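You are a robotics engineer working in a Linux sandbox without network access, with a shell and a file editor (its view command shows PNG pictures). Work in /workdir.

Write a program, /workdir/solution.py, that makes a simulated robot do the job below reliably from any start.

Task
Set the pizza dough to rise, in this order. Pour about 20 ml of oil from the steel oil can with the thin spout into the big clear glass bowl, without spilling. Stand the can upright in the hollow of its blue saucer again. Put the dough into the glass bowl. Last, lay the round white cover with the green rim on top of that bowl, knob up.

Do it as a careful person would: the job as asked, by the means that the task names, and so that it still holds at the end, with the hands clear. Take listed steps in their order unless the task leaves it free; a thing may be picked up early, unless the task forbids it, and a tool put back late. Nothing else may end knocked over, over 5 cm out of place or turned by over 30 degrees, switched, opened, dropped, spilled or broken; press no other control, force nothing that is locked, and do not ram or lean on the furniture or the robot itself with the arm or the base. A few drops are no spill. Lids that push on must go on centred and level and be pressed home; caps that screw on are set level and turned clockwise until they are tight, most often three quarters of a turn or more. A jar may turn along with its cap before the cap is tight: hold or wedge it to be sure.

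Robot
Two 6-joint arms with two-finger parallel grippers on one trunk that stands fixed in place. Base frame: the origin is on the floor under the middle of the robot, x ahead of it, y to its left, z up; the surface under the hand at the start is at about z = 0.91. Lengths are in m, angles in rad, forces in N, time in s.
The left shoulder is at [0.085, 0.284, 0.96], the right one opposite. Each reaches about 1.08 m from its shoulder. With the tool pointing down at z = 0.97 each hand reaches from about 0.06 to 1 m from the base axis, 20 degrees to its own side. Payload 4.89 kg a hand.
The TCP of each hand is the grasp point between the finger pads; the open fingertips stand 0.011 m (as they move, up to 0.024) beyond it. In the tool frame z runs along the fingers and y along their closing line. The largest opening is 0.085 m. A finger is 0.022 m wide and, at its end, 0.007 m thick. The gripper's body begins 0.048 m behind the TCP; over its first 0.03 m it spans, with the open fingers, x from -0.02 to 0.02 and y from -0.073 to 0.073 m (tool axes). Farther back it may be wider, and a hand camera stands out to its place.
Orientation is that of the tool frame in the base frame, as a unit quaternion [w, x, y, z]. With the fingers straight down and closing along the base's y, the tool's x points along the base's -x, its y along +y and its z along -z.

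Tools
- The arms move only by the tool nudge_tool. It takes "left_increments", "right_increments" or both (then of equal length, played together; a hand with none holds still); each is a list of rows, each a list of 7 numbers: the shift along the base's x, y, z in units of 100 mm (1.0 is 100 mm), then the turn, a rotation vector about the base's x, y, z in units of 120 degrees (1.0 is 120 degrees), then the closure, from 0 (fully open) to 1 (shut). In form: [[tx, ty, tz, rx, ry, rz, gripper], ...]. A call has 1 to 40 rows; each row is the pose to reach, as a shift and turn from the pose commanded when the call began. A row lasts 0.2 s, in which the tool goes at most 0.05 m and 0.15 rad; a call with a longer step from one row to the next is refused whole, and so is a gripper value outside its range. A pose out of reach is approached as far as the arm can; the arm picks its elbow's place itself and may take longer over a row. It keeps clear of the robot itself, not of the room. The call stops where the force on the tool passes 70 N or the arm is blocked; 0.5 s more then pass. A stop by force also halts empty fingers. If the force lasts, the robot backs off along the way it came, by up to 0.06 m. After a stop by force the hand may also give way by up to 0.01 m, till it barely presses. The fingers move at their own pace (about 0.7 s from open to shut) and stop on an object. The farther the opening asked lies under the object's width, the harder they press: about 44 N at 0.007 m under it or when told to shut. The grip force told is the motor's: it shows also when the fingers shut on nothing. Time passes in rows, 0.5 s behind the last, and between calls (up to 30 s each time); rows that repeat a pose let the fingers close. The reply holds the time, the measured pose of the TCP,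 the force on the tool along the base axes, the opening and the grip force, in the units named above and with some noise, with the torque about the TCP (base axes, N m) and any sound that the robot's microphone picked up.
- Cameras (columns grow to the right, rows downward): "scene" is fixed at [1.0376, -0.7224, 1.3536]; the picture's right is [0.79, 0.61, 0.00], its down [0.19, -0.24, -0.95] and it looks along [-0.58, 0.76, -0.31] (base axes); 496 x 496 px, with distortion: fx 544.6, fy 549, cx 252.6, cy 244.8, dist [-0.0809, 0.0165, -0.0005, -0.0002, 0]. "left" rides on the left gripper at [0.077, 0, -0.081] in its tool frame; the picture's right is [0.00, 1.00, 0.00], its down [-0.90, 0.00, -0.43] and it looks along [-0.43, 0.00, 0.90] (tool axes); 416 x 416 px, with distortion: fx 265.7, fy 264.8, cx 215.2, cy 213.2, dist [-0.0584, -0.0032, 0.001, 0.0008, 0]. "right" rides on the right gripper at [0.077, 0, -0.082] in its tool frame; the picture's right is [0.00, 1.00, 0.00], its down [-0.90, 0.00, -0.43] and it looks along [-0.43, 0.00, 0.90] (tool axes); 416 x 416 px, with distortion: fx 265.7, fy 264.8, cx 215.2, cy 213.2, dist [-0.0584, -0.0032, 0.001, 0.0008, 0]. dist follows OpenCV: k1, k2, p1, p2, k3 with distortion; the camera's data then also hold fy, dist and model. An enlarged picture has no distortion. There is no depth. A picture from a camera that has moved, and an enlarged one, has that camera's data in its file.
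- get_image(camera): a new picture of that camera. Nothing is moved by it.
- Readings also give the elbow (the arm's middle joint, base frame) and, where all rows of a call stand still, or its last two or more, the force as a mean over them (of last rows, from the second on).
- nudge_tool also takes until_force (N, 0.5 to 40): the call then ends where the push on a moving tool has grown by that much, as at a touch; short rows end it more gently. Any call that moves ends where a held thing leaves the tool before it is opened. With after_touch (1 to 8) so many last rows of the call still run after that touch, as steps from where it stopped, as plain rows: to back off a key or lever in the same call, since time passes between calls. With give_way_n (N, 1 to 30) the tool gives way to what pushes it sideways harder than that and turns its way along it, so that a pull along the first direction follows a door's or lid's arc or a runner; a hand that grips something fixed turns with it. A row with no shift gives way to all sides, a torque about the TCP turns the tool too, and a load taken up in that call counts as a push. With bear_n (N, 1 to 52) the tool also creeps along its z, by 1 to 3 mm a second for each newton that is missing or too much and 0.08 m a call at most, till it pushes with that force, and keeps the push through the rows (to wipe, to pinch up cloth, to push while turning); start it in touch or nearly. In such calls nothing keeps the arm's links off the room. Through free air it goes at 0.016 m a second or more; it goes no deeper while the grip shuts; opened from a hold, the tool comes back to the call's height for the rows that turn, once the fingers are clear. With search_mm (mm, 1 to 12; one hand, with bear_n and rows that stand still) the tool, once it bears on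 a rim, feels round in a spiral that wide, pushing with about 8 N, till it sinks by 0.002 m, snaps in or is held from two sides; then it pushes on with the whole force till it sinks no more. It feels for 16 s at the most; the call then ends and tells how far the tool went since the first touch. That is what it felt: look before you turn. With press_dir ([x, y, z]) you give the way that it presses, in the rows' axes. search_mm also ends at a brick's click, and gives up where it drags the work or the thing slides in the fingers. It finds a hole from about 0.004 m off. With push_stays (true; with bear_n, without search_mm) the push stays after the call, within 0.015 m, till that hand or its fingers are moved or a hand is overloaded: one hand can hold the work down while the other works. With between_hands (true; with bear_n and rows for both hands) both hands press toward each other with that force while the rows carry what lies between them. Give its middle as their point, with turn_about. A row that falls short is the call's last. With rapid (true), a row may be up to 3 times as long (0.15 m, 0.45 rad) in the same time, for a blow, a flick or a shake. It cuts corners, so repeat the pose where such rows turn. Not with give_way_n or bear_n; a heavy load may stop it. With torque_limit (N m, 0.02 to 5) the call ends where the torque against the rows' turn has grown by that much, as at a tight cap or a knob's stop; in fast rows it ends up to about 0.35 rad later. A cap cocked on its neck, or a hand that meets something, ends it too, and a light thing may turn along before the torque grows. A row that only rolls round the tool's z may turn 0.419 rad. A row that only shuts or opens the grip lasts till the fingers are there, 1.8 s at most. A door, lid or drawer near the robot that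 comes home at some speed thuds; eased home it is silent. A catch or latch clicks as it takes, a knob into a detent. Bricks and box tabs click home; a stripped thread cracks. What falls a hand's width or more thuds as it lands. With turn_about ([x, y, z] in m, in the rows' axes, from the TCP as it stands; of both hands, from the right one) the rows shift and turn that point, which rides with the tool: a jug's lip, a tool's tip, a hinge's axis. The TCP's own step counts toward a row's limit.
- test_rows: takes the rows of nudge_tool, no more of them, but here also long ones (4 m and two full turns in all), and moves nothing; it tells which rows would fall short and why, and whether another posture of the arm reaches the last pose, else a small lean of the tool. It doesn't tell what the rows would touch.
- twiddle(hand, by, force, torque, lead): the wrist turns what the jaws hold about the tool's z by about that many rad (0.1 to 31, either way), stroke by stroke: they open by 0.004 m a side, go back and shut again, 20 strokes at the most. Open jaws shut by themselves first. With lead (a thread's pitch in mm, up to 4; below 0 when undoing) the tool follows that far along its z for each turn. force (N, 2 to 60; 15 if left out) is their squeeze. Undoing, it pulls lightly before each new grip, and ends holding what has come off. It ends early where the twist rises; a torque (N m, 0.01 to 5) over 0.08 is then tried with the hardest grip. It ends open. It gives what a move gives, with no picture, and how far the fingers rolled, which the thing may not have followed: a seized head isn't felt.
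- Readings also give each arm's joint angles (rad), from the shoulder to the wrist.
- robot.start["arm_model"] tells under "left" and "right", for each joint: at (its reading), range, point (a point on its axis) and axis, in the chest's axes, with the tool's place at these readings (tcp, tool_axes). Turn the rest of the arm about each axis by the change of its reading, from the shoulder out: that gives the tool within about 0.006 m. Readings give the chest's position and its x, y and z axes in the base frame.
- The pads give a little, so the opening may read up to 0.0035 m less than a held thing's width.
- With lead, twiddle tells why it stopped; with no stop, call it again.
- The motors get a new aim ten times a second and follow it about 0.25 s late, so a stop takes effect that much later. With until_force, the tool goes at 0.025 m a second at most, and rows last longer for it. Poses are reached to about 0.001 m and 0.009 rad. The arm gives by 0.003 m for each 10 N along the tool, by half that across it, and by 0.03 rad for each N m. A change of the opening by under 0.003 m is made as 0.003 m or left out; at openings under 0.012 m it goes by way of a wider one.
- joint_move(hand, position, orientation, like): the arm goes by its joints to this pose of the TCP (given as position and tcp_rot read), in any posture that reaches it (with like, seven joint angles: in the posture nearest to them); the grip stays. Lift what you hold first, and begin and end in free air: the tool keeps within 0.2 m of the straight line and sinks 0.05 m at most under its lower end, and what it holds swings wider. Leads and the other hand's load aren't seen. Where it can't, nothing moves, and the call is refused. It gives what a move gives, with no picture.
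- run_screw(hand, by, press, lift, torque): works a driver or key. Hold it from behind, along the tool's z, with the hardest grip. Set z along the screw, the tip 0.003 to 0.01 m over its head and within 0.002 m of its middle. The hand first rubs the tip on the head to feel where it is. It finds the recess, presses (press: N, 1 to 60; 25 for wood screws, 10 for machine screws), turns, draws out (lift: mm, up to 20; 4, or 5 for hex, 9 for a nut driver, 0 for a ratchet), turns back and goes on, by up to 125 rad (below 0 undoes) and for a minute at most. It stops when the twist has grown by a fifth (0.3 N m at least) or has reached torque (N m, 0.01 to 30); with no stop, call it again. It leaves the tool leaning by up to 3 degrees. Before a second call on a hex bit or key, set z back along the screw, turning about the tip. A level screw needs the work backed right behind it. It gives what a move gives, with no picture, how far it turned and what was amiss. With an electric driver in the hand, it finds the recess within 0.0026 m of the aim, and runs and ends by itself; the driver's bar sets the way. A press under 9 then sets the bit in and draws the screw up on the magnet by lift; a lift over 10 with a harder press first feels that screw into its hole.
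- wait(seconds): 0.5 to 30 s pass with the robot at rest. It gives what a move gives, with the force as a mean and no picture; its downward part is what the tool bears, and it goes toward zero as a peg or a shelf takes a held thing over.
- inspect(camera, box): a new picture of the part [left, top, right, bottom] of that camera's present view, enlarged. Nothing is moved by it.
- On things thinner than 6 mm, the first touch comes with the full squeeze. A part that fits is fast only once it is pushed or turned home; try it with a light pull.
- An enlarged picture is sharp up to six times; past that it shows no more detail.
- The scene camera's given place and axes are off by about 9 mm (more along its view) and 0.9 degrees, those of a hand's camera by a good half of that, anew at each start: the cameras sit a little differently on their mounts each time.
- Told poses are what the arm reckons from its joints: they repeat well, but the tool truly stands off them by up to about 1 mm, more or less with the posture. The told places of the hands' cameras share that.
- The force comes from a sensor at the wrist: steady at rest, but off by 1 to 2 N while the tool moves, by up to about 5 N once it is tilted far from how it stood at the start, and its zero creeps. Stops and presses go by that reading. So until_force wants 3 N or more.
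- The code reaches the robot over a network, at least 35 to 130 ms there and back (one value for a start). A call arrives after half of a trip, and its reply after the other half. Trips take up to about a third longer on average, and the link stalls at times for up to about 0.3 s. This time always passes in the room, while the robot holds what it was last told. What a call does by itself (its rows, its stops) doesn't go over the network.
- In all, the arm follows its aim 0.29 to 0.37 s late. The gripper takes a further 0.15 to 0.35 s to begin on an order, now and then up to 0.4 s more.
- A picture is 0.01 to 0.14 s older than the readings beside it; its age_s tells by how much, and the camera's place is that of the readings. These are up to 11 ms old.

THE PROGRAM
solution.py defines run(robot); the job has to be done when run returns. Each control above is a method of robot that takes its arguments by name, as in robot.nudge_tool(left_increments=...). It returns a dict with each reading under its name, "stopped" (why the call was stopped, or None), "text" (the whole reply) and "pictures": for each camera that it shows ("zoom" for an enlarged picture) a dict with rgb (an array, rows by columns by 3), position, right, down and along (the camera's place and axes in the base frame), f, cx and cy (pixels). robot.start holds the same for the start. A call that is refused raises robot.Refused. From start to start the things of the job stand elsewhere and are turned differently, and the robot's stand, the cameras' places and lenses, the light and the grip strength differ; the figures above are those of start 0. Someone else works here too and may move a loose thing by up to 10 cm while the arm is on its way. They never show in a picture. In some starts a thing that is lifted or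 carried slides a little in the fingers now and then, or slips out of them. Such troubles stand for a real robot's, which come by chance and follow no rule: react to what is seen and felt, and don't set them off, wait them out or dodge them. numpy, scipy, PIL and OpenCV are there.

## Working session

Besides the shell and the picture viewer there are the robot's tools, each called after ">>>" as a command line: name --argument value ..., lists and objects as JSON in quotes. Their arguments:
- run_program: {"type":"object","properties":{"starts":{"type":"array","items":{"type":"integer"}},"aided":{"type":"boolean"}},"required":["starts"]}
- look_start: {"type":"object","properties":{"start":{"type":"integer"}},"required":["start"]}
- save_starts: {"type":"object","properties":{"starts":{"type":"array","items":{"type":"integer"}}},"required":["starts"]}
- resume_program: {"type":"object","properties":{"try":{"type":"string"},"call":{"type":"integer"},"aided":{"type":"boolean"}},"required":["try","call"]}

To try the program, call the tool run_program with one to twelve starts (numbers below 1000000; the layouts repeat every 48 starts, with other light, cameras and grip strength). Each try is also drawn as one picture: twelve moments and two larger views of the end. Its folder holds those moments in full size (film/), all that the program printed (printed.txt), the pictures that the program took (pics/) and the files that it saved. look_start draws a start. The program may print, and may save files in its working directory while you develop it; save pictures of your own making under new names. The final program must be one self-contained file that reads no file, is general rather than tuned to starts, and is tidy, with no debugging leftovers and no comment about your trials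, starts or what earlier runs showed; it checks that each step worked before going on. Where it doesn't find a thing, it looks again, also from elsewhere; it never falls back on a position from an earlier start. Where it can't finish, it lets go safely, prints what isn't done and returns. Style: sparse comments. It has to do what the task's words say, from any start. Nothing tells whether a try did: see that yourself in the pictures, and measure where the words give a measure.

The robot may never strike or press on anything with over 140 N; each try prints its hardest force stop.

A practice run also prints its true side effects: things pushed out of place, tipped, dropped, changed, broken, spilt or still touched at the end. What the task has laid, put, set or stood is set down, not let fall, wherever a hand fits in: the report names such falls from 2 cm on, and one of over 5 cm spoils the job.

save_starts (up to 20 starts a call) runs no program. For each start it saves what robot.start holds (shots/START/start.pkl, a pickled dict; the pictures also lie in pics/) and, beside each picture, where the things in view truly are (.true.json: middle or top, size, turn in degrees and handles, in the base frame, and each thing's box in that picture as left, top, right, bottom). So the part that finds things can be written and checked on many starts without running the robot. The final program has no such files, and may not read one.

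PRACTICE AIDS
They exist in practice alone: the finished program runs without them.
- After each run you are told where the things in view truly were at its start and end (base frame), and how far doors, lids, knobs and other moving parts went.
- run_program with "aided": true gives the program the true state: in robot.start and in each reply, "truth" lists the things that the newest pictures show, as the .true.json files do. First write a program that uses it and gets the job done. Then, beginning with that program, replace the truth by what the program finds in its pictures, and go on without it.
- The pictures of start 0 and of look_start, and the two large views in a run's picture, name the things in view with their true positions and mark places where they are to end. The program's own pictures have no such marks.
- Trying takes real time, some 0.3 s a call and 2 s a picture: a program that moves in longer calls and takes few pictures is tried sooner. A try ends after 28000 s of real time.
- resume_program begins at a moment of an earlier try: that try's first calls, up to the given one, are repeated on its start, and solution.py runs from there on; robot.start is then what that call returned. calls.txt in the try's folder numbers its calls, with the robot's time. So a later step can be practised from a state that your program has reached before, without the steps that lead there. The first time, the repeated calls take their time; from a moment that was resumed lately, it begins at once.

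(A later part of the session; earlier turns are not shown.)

>>> run_program --starts '[0,4,5,11]' --aided true

```text
start 0: the program ran to its end; ended at 126 s after 120 calls; force stops 0; side effects: bowl cover is still touched; picture: runs/009_start0/film.png
truly, at the start (base frame, m): steel oil can middle [0.663, 0.273, 0.998], turned -114.0 degrees; glass mixing bowl middle [0.59, 0.028, 0.965], turned -3.0 degrees; saucer top [0.665, 0.278, 0.914], turned -90.0 degrees; pizza dough middle [0.568, -0.271, 0.933]; round bowl cover middle [0.389, 0.422, 0.929], turned -81.0 degrees; glass bowl rim top [0.59, 0.028, 1.02], turned -3.0 degrees; oil can lid middle [0.665, 0.278, 1.094], turned to -0.0 degrees (shut 0.0, open 105.0); blue saucer middle [0.665, 0.278, 0.92], turned -90.0 degrees
truly, at the end (base frame, m): steel oil can middle [0.663, 0.272, 0.998], turned -111.0 degrees; glass mixing bowl middle [0.59, 0.028, 0.965], turned -3.0 degrees; pizza dough middle [0.591, 0.023, 0.95]; round bowl cover middle [0.588, 0.028, 1.087], turned -176.0 degrees; oil can lid middle [0.665, 0.277, 1.094], turned to -0.0 degrees (shut 0.0, open 105.0); brush bristles middle [0.733, 0.189, 0.916], turned to 1.7 degrees (shut -60.0, open 60.0); blue saucer middle [0.665, 0.277, 0.92], turned -90.0 degrees; silicone basting brush middle [0.79, 0.255, 0.916], turned -131.0 degrees
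truly, parts that move: oil can lid turns from 0 (shut) to 105 (open) degrees: -0 at the start, -0 to -0 on the way, -0 at the end; brush bristles turns from -60 (shut) to 60 (open) degrees: 1.7 at the start, 1.7 to 1.7 on the way, 1.7 at the end
Poured about 21 ml of oil.
Not done: place_cover a thing is no longer to be seen

start 4: the program ran to its end; ended at 122 s after 105 calls; force stops 0; side effects: none; picture: runs/009_start4/film.png
truly, at the start (base frame, m): steel oil can middle [0.613, 0.223, 0.998], turned -114.0 degrees; glass mixing bowl middle [0.708, -0.054, 0.965], turned 68.0 degrees; saucer top [0.615, 0.228, 0.914], turned -90.0 degrees; pizza dough middle [0.518, -0.321, 0.933]; round bowl cover middle [0.305, 0.361, 0.929], turned -88.0 degrees; glass bowl rim top [0.708, -0.054, 1.02], turned 68.0 degrees; oil can lid middle [0.615, 0.228, 1.094], turned to -0.0 degrees (shut 0.0, open 105.0); blue saucer middle [0.615, 0.228, 0.92], turned -90.0 degrees; brush bristles middle [0.683, 0.139, 0.916], turned to 1.7 degrees (shut -60.0, open 60.0); silicone basting brush middle [0.739, 0.205, 0.916], turned -130.0 degrees
truly, at the end (base frame, m): steel oil can middle [0.613, 0.221, 0.998], turned -112.0 degrees; glass mixing bowl middle [0.708, -0.054, 0.965], turned 68.0 degrees; pizza dough middle [0.707, -0.056, 0.95]; round bowl cover middle [0.325, 0.361, 0.929], turned -86.0 degrees; glass bowl rim top [0.708, -0.054, 1.02], turned 68.0 degrees; blue saucer middle [0.615, 0.227, 0.92], turned -89.0 degrees; oil can lid middle [0.615, 0.226, 1.094], turned to -0.0 degrees (shut 0.0, open 105.0); brush bristles middle [0.683, 0.139, 0.916], turned to 1.7 degrees (shut -60.0, open 60.0); silicone basting brush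 middle [0.739, 0.205, 0.916], turned -130.0 degrees
truly, parts that move: oil can lid turns from 0 (shut) to 105 (open) degrees: -0 at the start, -0 to -0 on the way, -0 at the end; brush bristles turns from -60 (shut) to 60 (open) degrees: 1.7 at the start, 1.7 to 1.7 on the way, 1.7 at the end
Poured about 0 ml of oil.
Not done: place_cover stopped in row 6 (left hand): the held thing left the tool; the commanded pose is now the measured one

start 5: the program ran to its end; ended at 100 s after 88 calls; force stops 0; side effects: dough is still touched; picture: runs/009_start5/film.png
truly, at the start (base frame, m): steel oil can middle [0.663, 0.323, 0.998], turned -114.0 degrees; glass mixing bowl middle [0.726, 0.088, 0.965], turned -4.0 degrees; saucer top [0.665, 0.328, 0.914], turned -90.0 degrees; pizza dough middle [0.568, -0.221, 0.933]; round bowl cover middle [0.362, 0.502, 0.929], turned -172.0 degrees; glass bowl rim top [0.726, 0.088, 1.02], turned -4.0 degrees; oil can lid middle [0.665, 0.328, 1.094], turned to -0.0 degrees (shut 0.0, open 105.0); blue saucer middle [0.665, 0.328, 0.92], turned -90.0 degrees
truly, at the end (base frame, m): steel oil can middle [0.663, 0.322, 0.998], turned -111.0 degrees; glass mixing bowl middle [0.726, 0.088, 0.965], turned -4.0 degrees; pizza dough middle [0.713, 0.056, 1.095]; round bowl cover middle [0.362, 0.502, 0.929], turned -172.0 degrees; glass bowl rim top [0.726, 0.088, 1.02], turned -4.0 degrees; oil can lid middle [0.665, 0.327, 1.094], turned to -0.0 degrees (shut 0.0, open 105.0); brush bristles middle [0.733, 0.239, 0.916], turned to 1.7 degrees (shut -60.0, open 60.0); silicone basting brush middle [0.79, 0.305, 0.916], turned -131.0 degrees; blue saucer middle [0.665, 0.328, 0.92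], turned -90.0 degrees
truly, parts that move: oil can lid turns from 0 (shut) to 105 (open) degrees: -0 at the start, -0 to -0 on the way, -0 at the end; brush bristles turns from -60 (shut) to 60 (open) degrees: 1.7 at the start, 1.7 to 1.7 on the way, 1.7 at the end
Poured about 22 ml of oil.
Not done: place_dough the right hand fell short of its aim

start 11: the program ran to its end; ended at 136 s after 120 calls; force stops 0; side effects: bowl cover is still touched; picture: runs/009_start11/film.png
truly, at the start (base frame, m): steel oil can middle [0.613, 0.223, 0.998], turned -114.0 degrees; glass mixing bowl middle [0.381, -0.074, 0.965], turned 169.0 degrees; saucer top [0.615, 0.228, 0.914], turned -90.0 degrees; pizza dough middle [0.518, -0.321, 0.933]; round bowl cover middle [0.31, 0.424, 0.929], turned 101.0 degrees; glass bowl rim top [0.381, -0.074, 1.02], turned 169.0 degrees; oil can lid middle [0.615, 0.228, 1.094], turned to -0.0 degrees (shut 0.0, open 105.0)
truly, at the end (base frame, m): steel oil can middle [0.612, 0.222, 0.998], turned -117.0 degrees; glass mixing bowl middle [0.381, -0.074, 0.965], turned 169.0 degrees; pizza dough middle [0.38, -0.074, 0.953]; round bowl cover middle [0.38, -0.073, 1.083], turned 4.0 degrees; island middle top drawer middle [0.427, -0.14, 0.752], slid to 0.0 (shut 0.0, open 0.42); oil can lid middle [0.615, 0.227, 1.094], turned to -0.0 degrees (shut 0.0, open 105.0); brush bristles middle [0.683, 0.139, 0.916], turned to 1.7 degrees (shut -60.0, open 60.0); blue saucer middle [0.614, 0.228, 0.92], turned -90.0 degrees
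truly, parts that move: oil can lid turns from 0 (shut) to 105 (open) degrees: -0 at the start, -0 to -0 on the way, -0 at the end; brush bristles turns from -60 (shut) to 60 (open) degrees: 1.7 at the start, 1.7 to 1.7 on the way, 1.7 at the end; island middle top drawer slides from 0 (shut) to 420 (open) mm: 0 at the start, 0 to 0 on the way, 0 at the end
Poured about 22 ml of oil.
Not done: place_cover a thing is no longer to be seen
```

```bash
cd /workdir; ls; ls runs dev; cat dev/p1.py
```

```text
dev
pics
runs
shots
solution.py
start0
dev:
a.py
base.py
build.sh
e1.py
e2.py
e3.py
e4.py
e5.py
e6.py
hook.py
ld.py
m.png
m2.png
mont.py
ortho.py
p1.py
p2.py
p3.py
p4.py
pp.py
tab.py

runs:
002_start7
003_start7
004_start7
005_start6
006_start6
007_start52
007_start53
007_start57
007_start58
007_start59
007_start65
008_start11
008_start4
009_start0
009_start11
009_start4
009_start5
"""Oil the glass bowl, put the can back, put the dough in and lay the cover on."""
import itertools

import cv2
import numpy as np
from scipy.optimize import least_squares
from scipy.spatial.transform import Rotation

X, Y, Z = np.eye(3)
DEG = np.pi / 180
DOWN = np.diag([-1.0, 1.0, -1.0])
HANDS = ("left", "right")
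ARM_BASE = {"left": np.array([0.06, 0.42, 0.96]), "right": np.array([0.06, -0.42, 0.96])}
OPEN = 0.085

TABLE = 0.91
COUNTER = ((0.6, 0.05), (0.44, 0.7))  # middle and half size of the area searched
RIM_Z, RIM_R = TABLE + 0.11, 0.125
BOWL_FLOOR = TABLE + 0.008
COVER_R, KNOB_H = 0.14, 0.039
SAUCER_R, SAUCER_FLOOR = 0.0595, TABLE + 0.004
OIL_ML, PUDDLE_DEPTH = 20.0, 0.0029

# The can's frame: origin under its middle, x toward the spout, z up. Rows are x, z and radius.
BODY = np.array([[0, 58, 31.2], [0, 165, 28.2]]) / 1000
SPOUT = np.array([[57, 38, 8.5], [60.5, 55, 8], [62, 75, 7.7], [64, 100, 6.8], [65.5, 125, 5.8],
                  [68, 143, 5.2], [72, 153, 4.8], [80, 163, 4.2]]) / 1000
HANDLE = (np.array([[-33, 160], [-52, 161], [-62, 158], [-69, 148], [-73, 103], [-60, 70],
                    [-52, 61], [-36, 57]]) / 1000,
          np.array([[-33, 148], [-50, 150], [-58, 143], [-60, 103], [-48, 73], [-36, 68]]) / 1000)


def turn(vector):
    return Rotation.from_rotvec(vector).as_matrix()


def unit(v):
    return v / np.maximum(np.linalg.norm(v, axis=-1, keepdims=True), 1e-9)


def heading(angle):
    return np.array([np.cos(angle), np.sin(angle), 0.0])


def azimuth(v):
    return np.arctan2(v[1], v[0])


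def at(point, z):
    return np.array([point[0], point[1], z])


def apart(a, b):
    return float(np.hypot(a[0] - b[0], a[1] - b[1]))


def blur(image, sigma):
    return cv2.GaussianBlur(image.astype(np.float32), (0, 0), sigma)


def disc(radius):
    return cv2.getStructuringElement(cv2.MORPH_ELLIPSE, (2 * radius + 1,) * 2)


def sample(image, uv):
    uv = np.clip(uv, -50, 5000).astype(np.float32)
    return cv2.remap(image, uv[..., 0], uv[..., 1], cv2.INTER_LINEAR)


def grid(middle, half, z, step):
    hx, hy = np.round(np.broadcast_to(half, 2) / step).astype(int)
    x, y = np.mgrid[-hx:hx + 1, -hy:hy + 1] * step
    return np.stack([x + middle[0], y + middle[1], np.full_like(x, z)], -1)


# ---------------------------------------------------------------- cameras

class View:
    """A picture, its camera's corrected pose and the part that no finger hides."""

    def __init__(self, camera, picture, mount=np.zeros(6), fingers=()):
        self.camera, self.picture, self.fingers = camera, picture, fingers
        self.rgb = np.asarray(picture["rgb"], np.float32)
        self.focal = np.array([picture["f"], picture.get("fy", picture["f"])])
        self.middle = np.array([picture["cx"], picture["cy"]])
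        self.dist = np.asarray(picture.get("dist", np.zeros(5)), float)
        self.told_eye = np.asarray(picture["position"], float)
        self.told_axes = np.stack([picture[k] for k in ("right", "down", "along")], 1)
        self.correct(mount)

    def pose(self, mount):
        return self.told_eye + self.told_axes @ mount[:3], self.told_axes @ turn(mount[3:])

    def correct(self, mount):
        self.eye, self.axes = self.pose(mount)
        free = np.ones(self.rgb.shape[:2], np.uint8)
        for corners in self.fingers:
            cv2.fillConvexPoly(free, cv2.convexHull(self.project(corners).astype(np.int32)), 0)
        free[:2] = free[-2:] = free[:, :2] = free[:, -2:] = 0
        self.free = free.astype(np.float32)

    def project(self, points):
        p = (points - self.eye) @ self.axes
        depth = np.maximum(p[..., 2], 1e-3)
        x, y = p[..., 0] / depth, p[..., 1] / depth
        k1, k2, p1, p2, k3 = self.dist
        r2 = np.minimum(x * x + y * y, 2.0)
        gain = 1 + r2 * (k1 + r2 * (k2 + r2 * k3)) + 2 * np.clip(p1 * y + p2 * x, -0.1, 0.1)
        return np.stack([x * gain + p2 * r2, y * gain + p1 * r2], -1) * self.focal + self.middle

    def flat(self, points):
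        """The colours seen at these points, and which of the points are in sight."""
        uv = self.project(points)
        i, j = np.array(uv.shape[:2]) // 2
        spacing = np.linalg.norm(uv[i + 1, j + 1] - uv[i, j]) / 1.41
        return sample(blur(self.rgb, np.clip(spacing / 2.5, 0.4, 1.5)), uv), sample(self.free, uv) > 0.99

    def pixel(self, point):
        """The size of a pixel at this point."""
        return max((point - self.eye) @ self.axes[:, 2], 0.02) / self.focal[0]


def finger_boxes(position, axes, opening):
    boxes = []
    for side in (-1, 1):
        inner = opening / 2 - 0.004
        tip = 0.017 + 0.013 * (1 - opening / 0.085) ** 0.5 if opening < 0.085 else 0.017
        pad = itertools.product((-0.016, 0.016), (inner, inner + 0.018), (tip, -0.03))
        link = itertools.product((-0.022, 0.022), (inner - 0.004, 0.077), (-0.025, -0.05))
        boxes.append(np.array([*pad, *link]) * [1, side, 1])
    boxes.append(np.array([*itertools.product((-0.021, 0.021), (-0.07, 0.07), (-0.056, -0.07))]))
    return [position + box @ axes.T for box in boxes]


def texture_matches(views, reach):
    """Pairs of rays, in their cameras' axes, that meet the same speck of the counter."""
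    points = grid(COUNTER[0], (0.38, 0.7), TABLE, 0.002)
    half, flats, matches = 12, [], []
    for view in views:
        rgb, seen = view.flat(points)
        grey = np.log(rgb.sum(-1) + 30)
        seen &= unit(view.eye - points)[..., 2] > 0.62
        flats.append((np.clip(blur(grey, 0.8) - blur(grey, 4), -0.15, 0.15),
                      cv2.erode(seen.astype(np.uint8), np.ones((2 * half + 5,) * 2, np.uint8))))
    wide = half + reach
    for a, b in itertools.combinations(range(len(views)), 2):
        (one, seen_a), (two, seen_b) = flats[a], flats[b]
        pairs = []
        for i, j in np.argwhere((seen_a & seen_b)[wide:-wide:14, wide:-wide:14]) * 14 + wide:
            patch = one[i - half:i + half + 1, j - half:j + half + 1]
            score = cv2.matchTemplate(two[i - wide:i + wide + 1, j - wide:j + wide + 1], patch,
                                      cv2.TM_CCOEFF_NORMED)
            u, v = np.unravel_index(score.argmax(), score.shape)
            if score[u, v] > 0.6 and 0 < u < 2 * reach and 0 < v < 2 * reach:
                shift = [k - reach + (s[2] - s[0]) / (4 * s[1] - 2 * s[0] - 2 * s[2] + 1e-9)
                         for k, s in ((u, score[u - 1:u + 2, v]), (v, score[u, v - 1:v + 2]))]
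                pairs.append((points[i, j], points[i, j] + 0.002 * at(shift, 0)))
        if len(pairs) > 5:
            matches.append([(views[k], (p - views[k].eye) @ views[k].axes)
                            for k, p in zip((a, b), np.array(pairs).swapaxes(0, 1))])
    return matches


def calibrate(views):
    """How each hand camera truly sits: the mounts that make all views of the counter agree."""
    def on_table(view, rays, mounts):
        eye, axes = view.pose(mounts.reshape(2, 6)[HANDS.index(view.camera)])
        rays = rays @ axes.T
        return (eye + rays * (TABLE - eye[2]) / rays[:, 2:])[:, :2]

    def misfit(mounts, matches):
        gaps = [(on_table(*a, mounts) - on_table(*b, mounts)).ravel() for a, b in matches]
        return np.concatenate(gaps + [mounts * np.tile([0.1] * 3 + [0.05] * 3, 2)])

    mounts = np.zeros(12)
    for reach, scales in ((17, (0.01, 0.003, 0.001)), (3, (0.0005,))):
        matches = texture_matches(views, reach)
        for scale in scales:
            mounts = least_squares(misfit, mounts, loss="cauchy", f_scale=scale, x_scale=0.005,
                                   args=(matches,)).x
        for view in views:
            view.correct(mounts.reshape(2, 6)[HANDS.index(view.camera)])
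    agreeing = np.sum(np.abs(misfit(mounts, matches)) < 0.001) // 2
    return dict(zip(HANDS, mounts.reshape(2, 6))), agreeing
```

```bash
cd /workdir; cat dev/p2.py
```

```text
# ---------------------------------------------------------------- finding things

def edge_field(rgb, sigma=1.0):
    """Edges as complex numbers: twice their normal's angle, and a strength under 1."""
    smooth = blur(np.sqrt(rgb + 4), sigma)
    g0, g1 = np.gradient(smooth, axis=(0, 1))
    field = ((g0 + 1j * g1) ** 2).sum(-1)
    size = np.abs(field)
    return field / (size + blur(np.sqrt(size), 8 * sigma) ** 2 + 0.002)


def greenness(rgb):
    r, g, b = np.moveaxis(np.log(rgb + 8), -1, 0)
    return np.clip((g - r + 0.35 * (g - b) - 0.02) / 0.2, 0, 1) * np.clip((g - r + 0.22) / 0.12, 0, 1)


def darkness(rgb, step):
    red = np.log(rgb[..., 0] + 8)
    return np.clip((cv2.medianBlur((red * 40).astype(np.uint8), 2 * int(0.1 / step) + 1) / 40 - red) / 0.9, 0, 1)


def ring(step, *bands):
    """A kernel of rings, each given as radius, width and weight."""
    n = int((max(band[0] for band in bands) + 0.006) / step)
    x, y = np.mgrid[-n:n + 1, -n:n + 1] * step
    profiles = [(np.exp(-0.5 * ((np.hypot(x, y) - r) / width) ** 2), weight) for r, width, weight in bands]
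    return sum(weight * p / p.sum() for p, weight in profiles), np.exp(2j * np.arctan2(y, x))


def correlate(image, kernel):
    return cv2.filter2D(image.astype(np.float32), -1, kernel.astype(np.float32),
                        borderType=cv2.BORDER_CONSTANT)


def edge_ring(rgb, seen, radius, step):
    kernel, radial = ring(step, (radius, 0.002, 1))
    field = edge_field(rgb, 0.7) * seen
    return correlate(field.real, kernel * radial.real) + correlate(field.imag, kernel * radial.imag)


def dark_ring(rgb, seen, radius, step):
    return correlate(darkness(rgb, step) * seen, ring(step, (radius, 0.002, 1), (radius + 0.007, 0.002, -1))[0])


def green_ring(rgb, seen, radius, step):
    return correlate(greenness(rgb) * seen, ring(step, (radius, 0.0025, 1), (radius - 0.015, 0.0025, -1))[0])


def green_spot(rgb, seen, radius, step):
    return correlate(greenness(rgb) * seen, ring(step, (radius, 0.002, 1), (radius + 0.008, 0.002, -1))[0])


# Round things as level rings: height over the thing's foot, radius and look.
BOWL = ((0.108, 0.1235, edge_ring), (0.0905, 0.118, edge_ring))
SAUCER = ((0.019, 0.056, dark_ring),)
COVER = ((0.005, 0.135, green_ring), (0.035, 0.013, green_spot))


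def find_round(views, rings, near=None, reach=0.14, z=TABLE):
    """The foot of the round thing that the views bear out best, and its score."""
    step = 0.002 if near is None or reach > 0.01 else 0.001
    points = grid(*COUNTER, z, step) if near is None else grid(near, reach + 0.16, z, step)
    total = weight = 0
    for view, (height, radius, evidence) in itertools.product(views, rings):
        rgb, seen = view.flat(points + height * Z)
        seen &= unit(view.eye - points - height * Z)[..., 2] > 0.4
        if seen.any():
            rgb[~cv2.dilate(seen.astype(np.uint8), disc(1)).astype(bool)] = np.median(rgb[seen], 0)
            seen = cv2.erode(seen.astype(np.uint8), disc(2))
            total = total + evidence(rgb, seen, radius, step)
            weight = weight + correlate(seen, ring(step, (radius, 0.002, 1))[0])
    score = np.zeros(points.shape[:2]) + total / (weight + 0.15 * len(views) * len(rings))
    if near is not None:
        score[np.linalg.norm(points - at(near, z), axis=-1) > reach] = -1
    i, j = np.unravel_index(score.argmax(), score.shape)
    if step > 0.001:
        return find_round(views, rings, points[i, j], 0.006, z)
    return points[i, j], float(score[i, j])


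def find_dough(views, near=None, avoid=(), z=TABLE + 0.025):
    """The dough's middle, the heading of its length, and its area; None if it isn't seen."""
    step = 0.002
    points = grid(*COUNTER, z, step) if near is None else grid(near, 0.26, z, step)
    votes = looks = 0
    for view in views:
        rgb, seen = view.flat(points)
        seen &= unit(view.eye - points)[..., 2] > 0.55
        if seen.sum() < 500:
            continue
        r, g, b = np.moveaxis(np.log(blur(rgb, 1) + 8), -1, 0)
        light = r + g + b
        pale = (b - r > np.percentile((b - r)[seen], 25) + 0.36) & (light > np.percentile(light[seen], 40))
        pale &= (rgb[..., 2] < 235) & (greenness(rgb) < 0.9)
        votes, looks = votes + (pale & seen), looks + seen.astype(int)
    mask = np.zeros(points.shape[:2], bool) | (votes > 0.55 * looks)
    for middle, radius in avoid:
        mask &= np.linalg.norm(points - at(middle, z), axis=-1) > radius
    mask = cv2.morphologyEx(cv2.medianBlur(mask.astype(np.uint8), 5), cv2.MORPH_OPEN, disc(13))
    count, labels = cv2.connectedComponents(mask)
    blobs = [points[labels == k] for k in range(1, count)]
    blobs = [blob for blob in blobs if 0.007 < len(blob) * step ** 2 < 0.03]
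    if not blobs:
        return None
    blob = min(blobs, key=lambda blob: abs(len(blob) * step ** 2 - 0.018))
    length = np.linalg.eigh(np.cov(blob[:, :2].T))[1][:, 1]
    return blob.mean(0), azimuth(length), len(blob) * step ** 2


def resample(line, count):
    run = np.r_[0, np.cumsum(np.linalg.norm(np.diff(line[:, :2], axis=0), axis=1))]
    return np.stack([np.interp(np.linspace(0, run[-1], count), run, column) for column in line.T], 1)


def can_outline(eye):
    """Points and tangents of the can's edges as seen from eye, all in the can's frame."""
    curves = []

    def tube(line):
        middle = line[:, :1] * X + line[:, 1:2] * Z
        across = np.cross(unit(np.gradient(middle, axis=0)), eye - middle)
        gap = np.maximum((across ** 2).sum(1, keepdims=True) - line[:, 2:] ** 2, 1e-4)
        curves.extend(middle + side * line[:, 2:] * across / np.sqrt(gap) for side in (-1, 1))

    def arc(middle, u, v, radius, span, count):
        angle = np.linspace(-span, span, count)[:, None]
        curves.append(middle + radius * (np.cos(angle) * u + np.sin(angle) * v))

    tube(resample(SPOUT, 24))
    tube(resample(BODY, 20))
    for line in HANDLE:
        curves.append(resample(line, 24) @ [X, Z])
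    front = unit(at(eye, 0))
    side = np.cross(Z, front)
    arc(0.169 * Z, front, side, 0.030, 1.7, 18)
    arc(0.051 * Z, front, side, 0.039, 1.5, 14)
    arc(0.012 * Z, front, side, 0.050, 1.5, 14)
    arc(0.173 * Z, unit(np.cross(eye - 0.173 * Z, side)), side, 0.027, 1.3, 14)
    points = np.concatenate(curves)
    tangents = unit(np.concatenate([np.gradient(curve, axis=0) for curve in curves]))
    sight = points + unit(eye - points) * np.linspace(0.01, 0.2, 20)[:, None, None]
    hidden = (np.hypot(sight[..., 0], sight[..., 1]) < 0.027) & (sight[..., 2] < 0.195)
    return points, tangents, ~hidden.any(0)


class CanFit:
    """Scores poses of the can by how well its outline lies on the edges in some views."""

    def __init__(self, views):
        self.views = views
        self.edges = [edge_field(view.rgb) * view.free for view in views]

    def soften(self, base, width):
        self.fields = [blur(np.stack([edges.real, edges.imag], -1),
                            max(0.6, width / view.pixel(base + 0.1 * Z)))
                       for view, edges in zip(self.views, self.edges)]

    def score(self, bases, axes):
        total = 0
        for view, field in zip(self.views, self.fields):
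            points, tangents, seen = can_outline((view.eye - bases.mean(0)) @ axes)
            points, tangents = points[seen] @ axes.T + bases[:, None], tangents[seen] @ axes.T
            uv = view.project(points)
            along = unit(view.project(points + 0.001 * tangents) - uv)
            normal = (along[..., 0] - 1j * along[..., 1]) ** 2
            found = sample(field, uv)
            total = total + (found[..., 0] * normal.real + found[..., 1] * normal.imag).sum(1) / len(seen)
        return total / len(self.views)

    def best(self, base, axes, shifts, turns):
        poses = [turn(vector) @ axes for vector in turns]
        scores = np.array([self.score(base + shifts, pose) for pose in poses])
        i, j = np.unravel_index(scores.argmax(), scores.shape)
        return base + shifts[j], poses[i], float(scores[i, j])

    def standing(self, base, yaw=0.0, yaw_reach=np.pi, reach=0.012):
        """The pose of the upright can near base: its foot, its axes and the score."""
        axes = turn(yaw * Z)
        for width, step, yaw_step in ((0.0015, 0.002, 4 * DEG), (0.0006, 0.0006, DEG)):
            self.soften(base, width)
            shifts = grid((0, 0), reach, 0, step).reshape(-1, 3)
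            turns = np.arange(-yaw_reach, yaw_reach + 1e-6, yaw_step)[:, None] * Z
            base, axes, score = self.best(base, axes, shifts, turns)
            reach, yaw_reach = 0.0024, 5 * DEG
        return base, axes, score

    def held(self, base, axes, pivot):
        """The pose of the can that may have slid and swung about pivot, and the score."""
        cube = np.array([*itertools.product((-2, -1, 0, 1, 2), repeat=3)], float)
        arm = (base - pivot) @ axes
        for width, step, swing in ((0.003, 0.005, 4 * DEG), (0.0015, 0.002, 2 * DEG), (0.0006, 0.0007, DEG)):
            self.soften(base, width)
            for axis in (0, 2, 1):
                poses = [turn(k * swing * axes[:, axis]) @ axes for k in (0, -1, 1, -2, 2)]
                base, axes, score = max((self.best(pivot + pose @ arm, pose, cube * step, [0 * Z])
                                         for pose in poses), key=lambda fit: fit[2])
                pivot = base - axes @ arm
        return base, axes, score


def puddle_volume(before, now, bowl):
    """Millilitres of oil on the bowl's floor. Oil takes out blue light and spreads to an even depth."""
    points = grid(bowl, 0.075, BOWL_FLOOR, 0.001)
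    floor = np.linalg.norm(points - at(bowl, BOWL_FLOOR), axis=-1) < 0.068
    old, new = (blur(view.flat(points)[0], 0.8) for view in (before, now))
    change = np.log((new + 4) / (old + 4))
    tint = change[..., 0] - change[..., 2]
    tint -= np.median(tint[~floor])
    glare = cv2.dilate((np.maximum(old, new)[..., 2] > 150).astype(np.uint8), disc(1))
    tint = np.where(glare, blur(tint * (1 - glare), 4) / (blur(1 - glare, 4) + 1e-6), tint)
    wet = (tint > 0.3) & floor
    if wet.sum() < 30:
        return 0.0
    wet &= tint > 0.45 * np.median(tint[wet])
    wet = cv2.morphologyEx(wet.astype(np.uint8), cv2.MORPH_OPEN, disc(2))
    return float(cv2.morphologyEx(wet, cv2.MORPH_CLOSE, disc(4)).sum() * PUDDLE_DEPTH)
```

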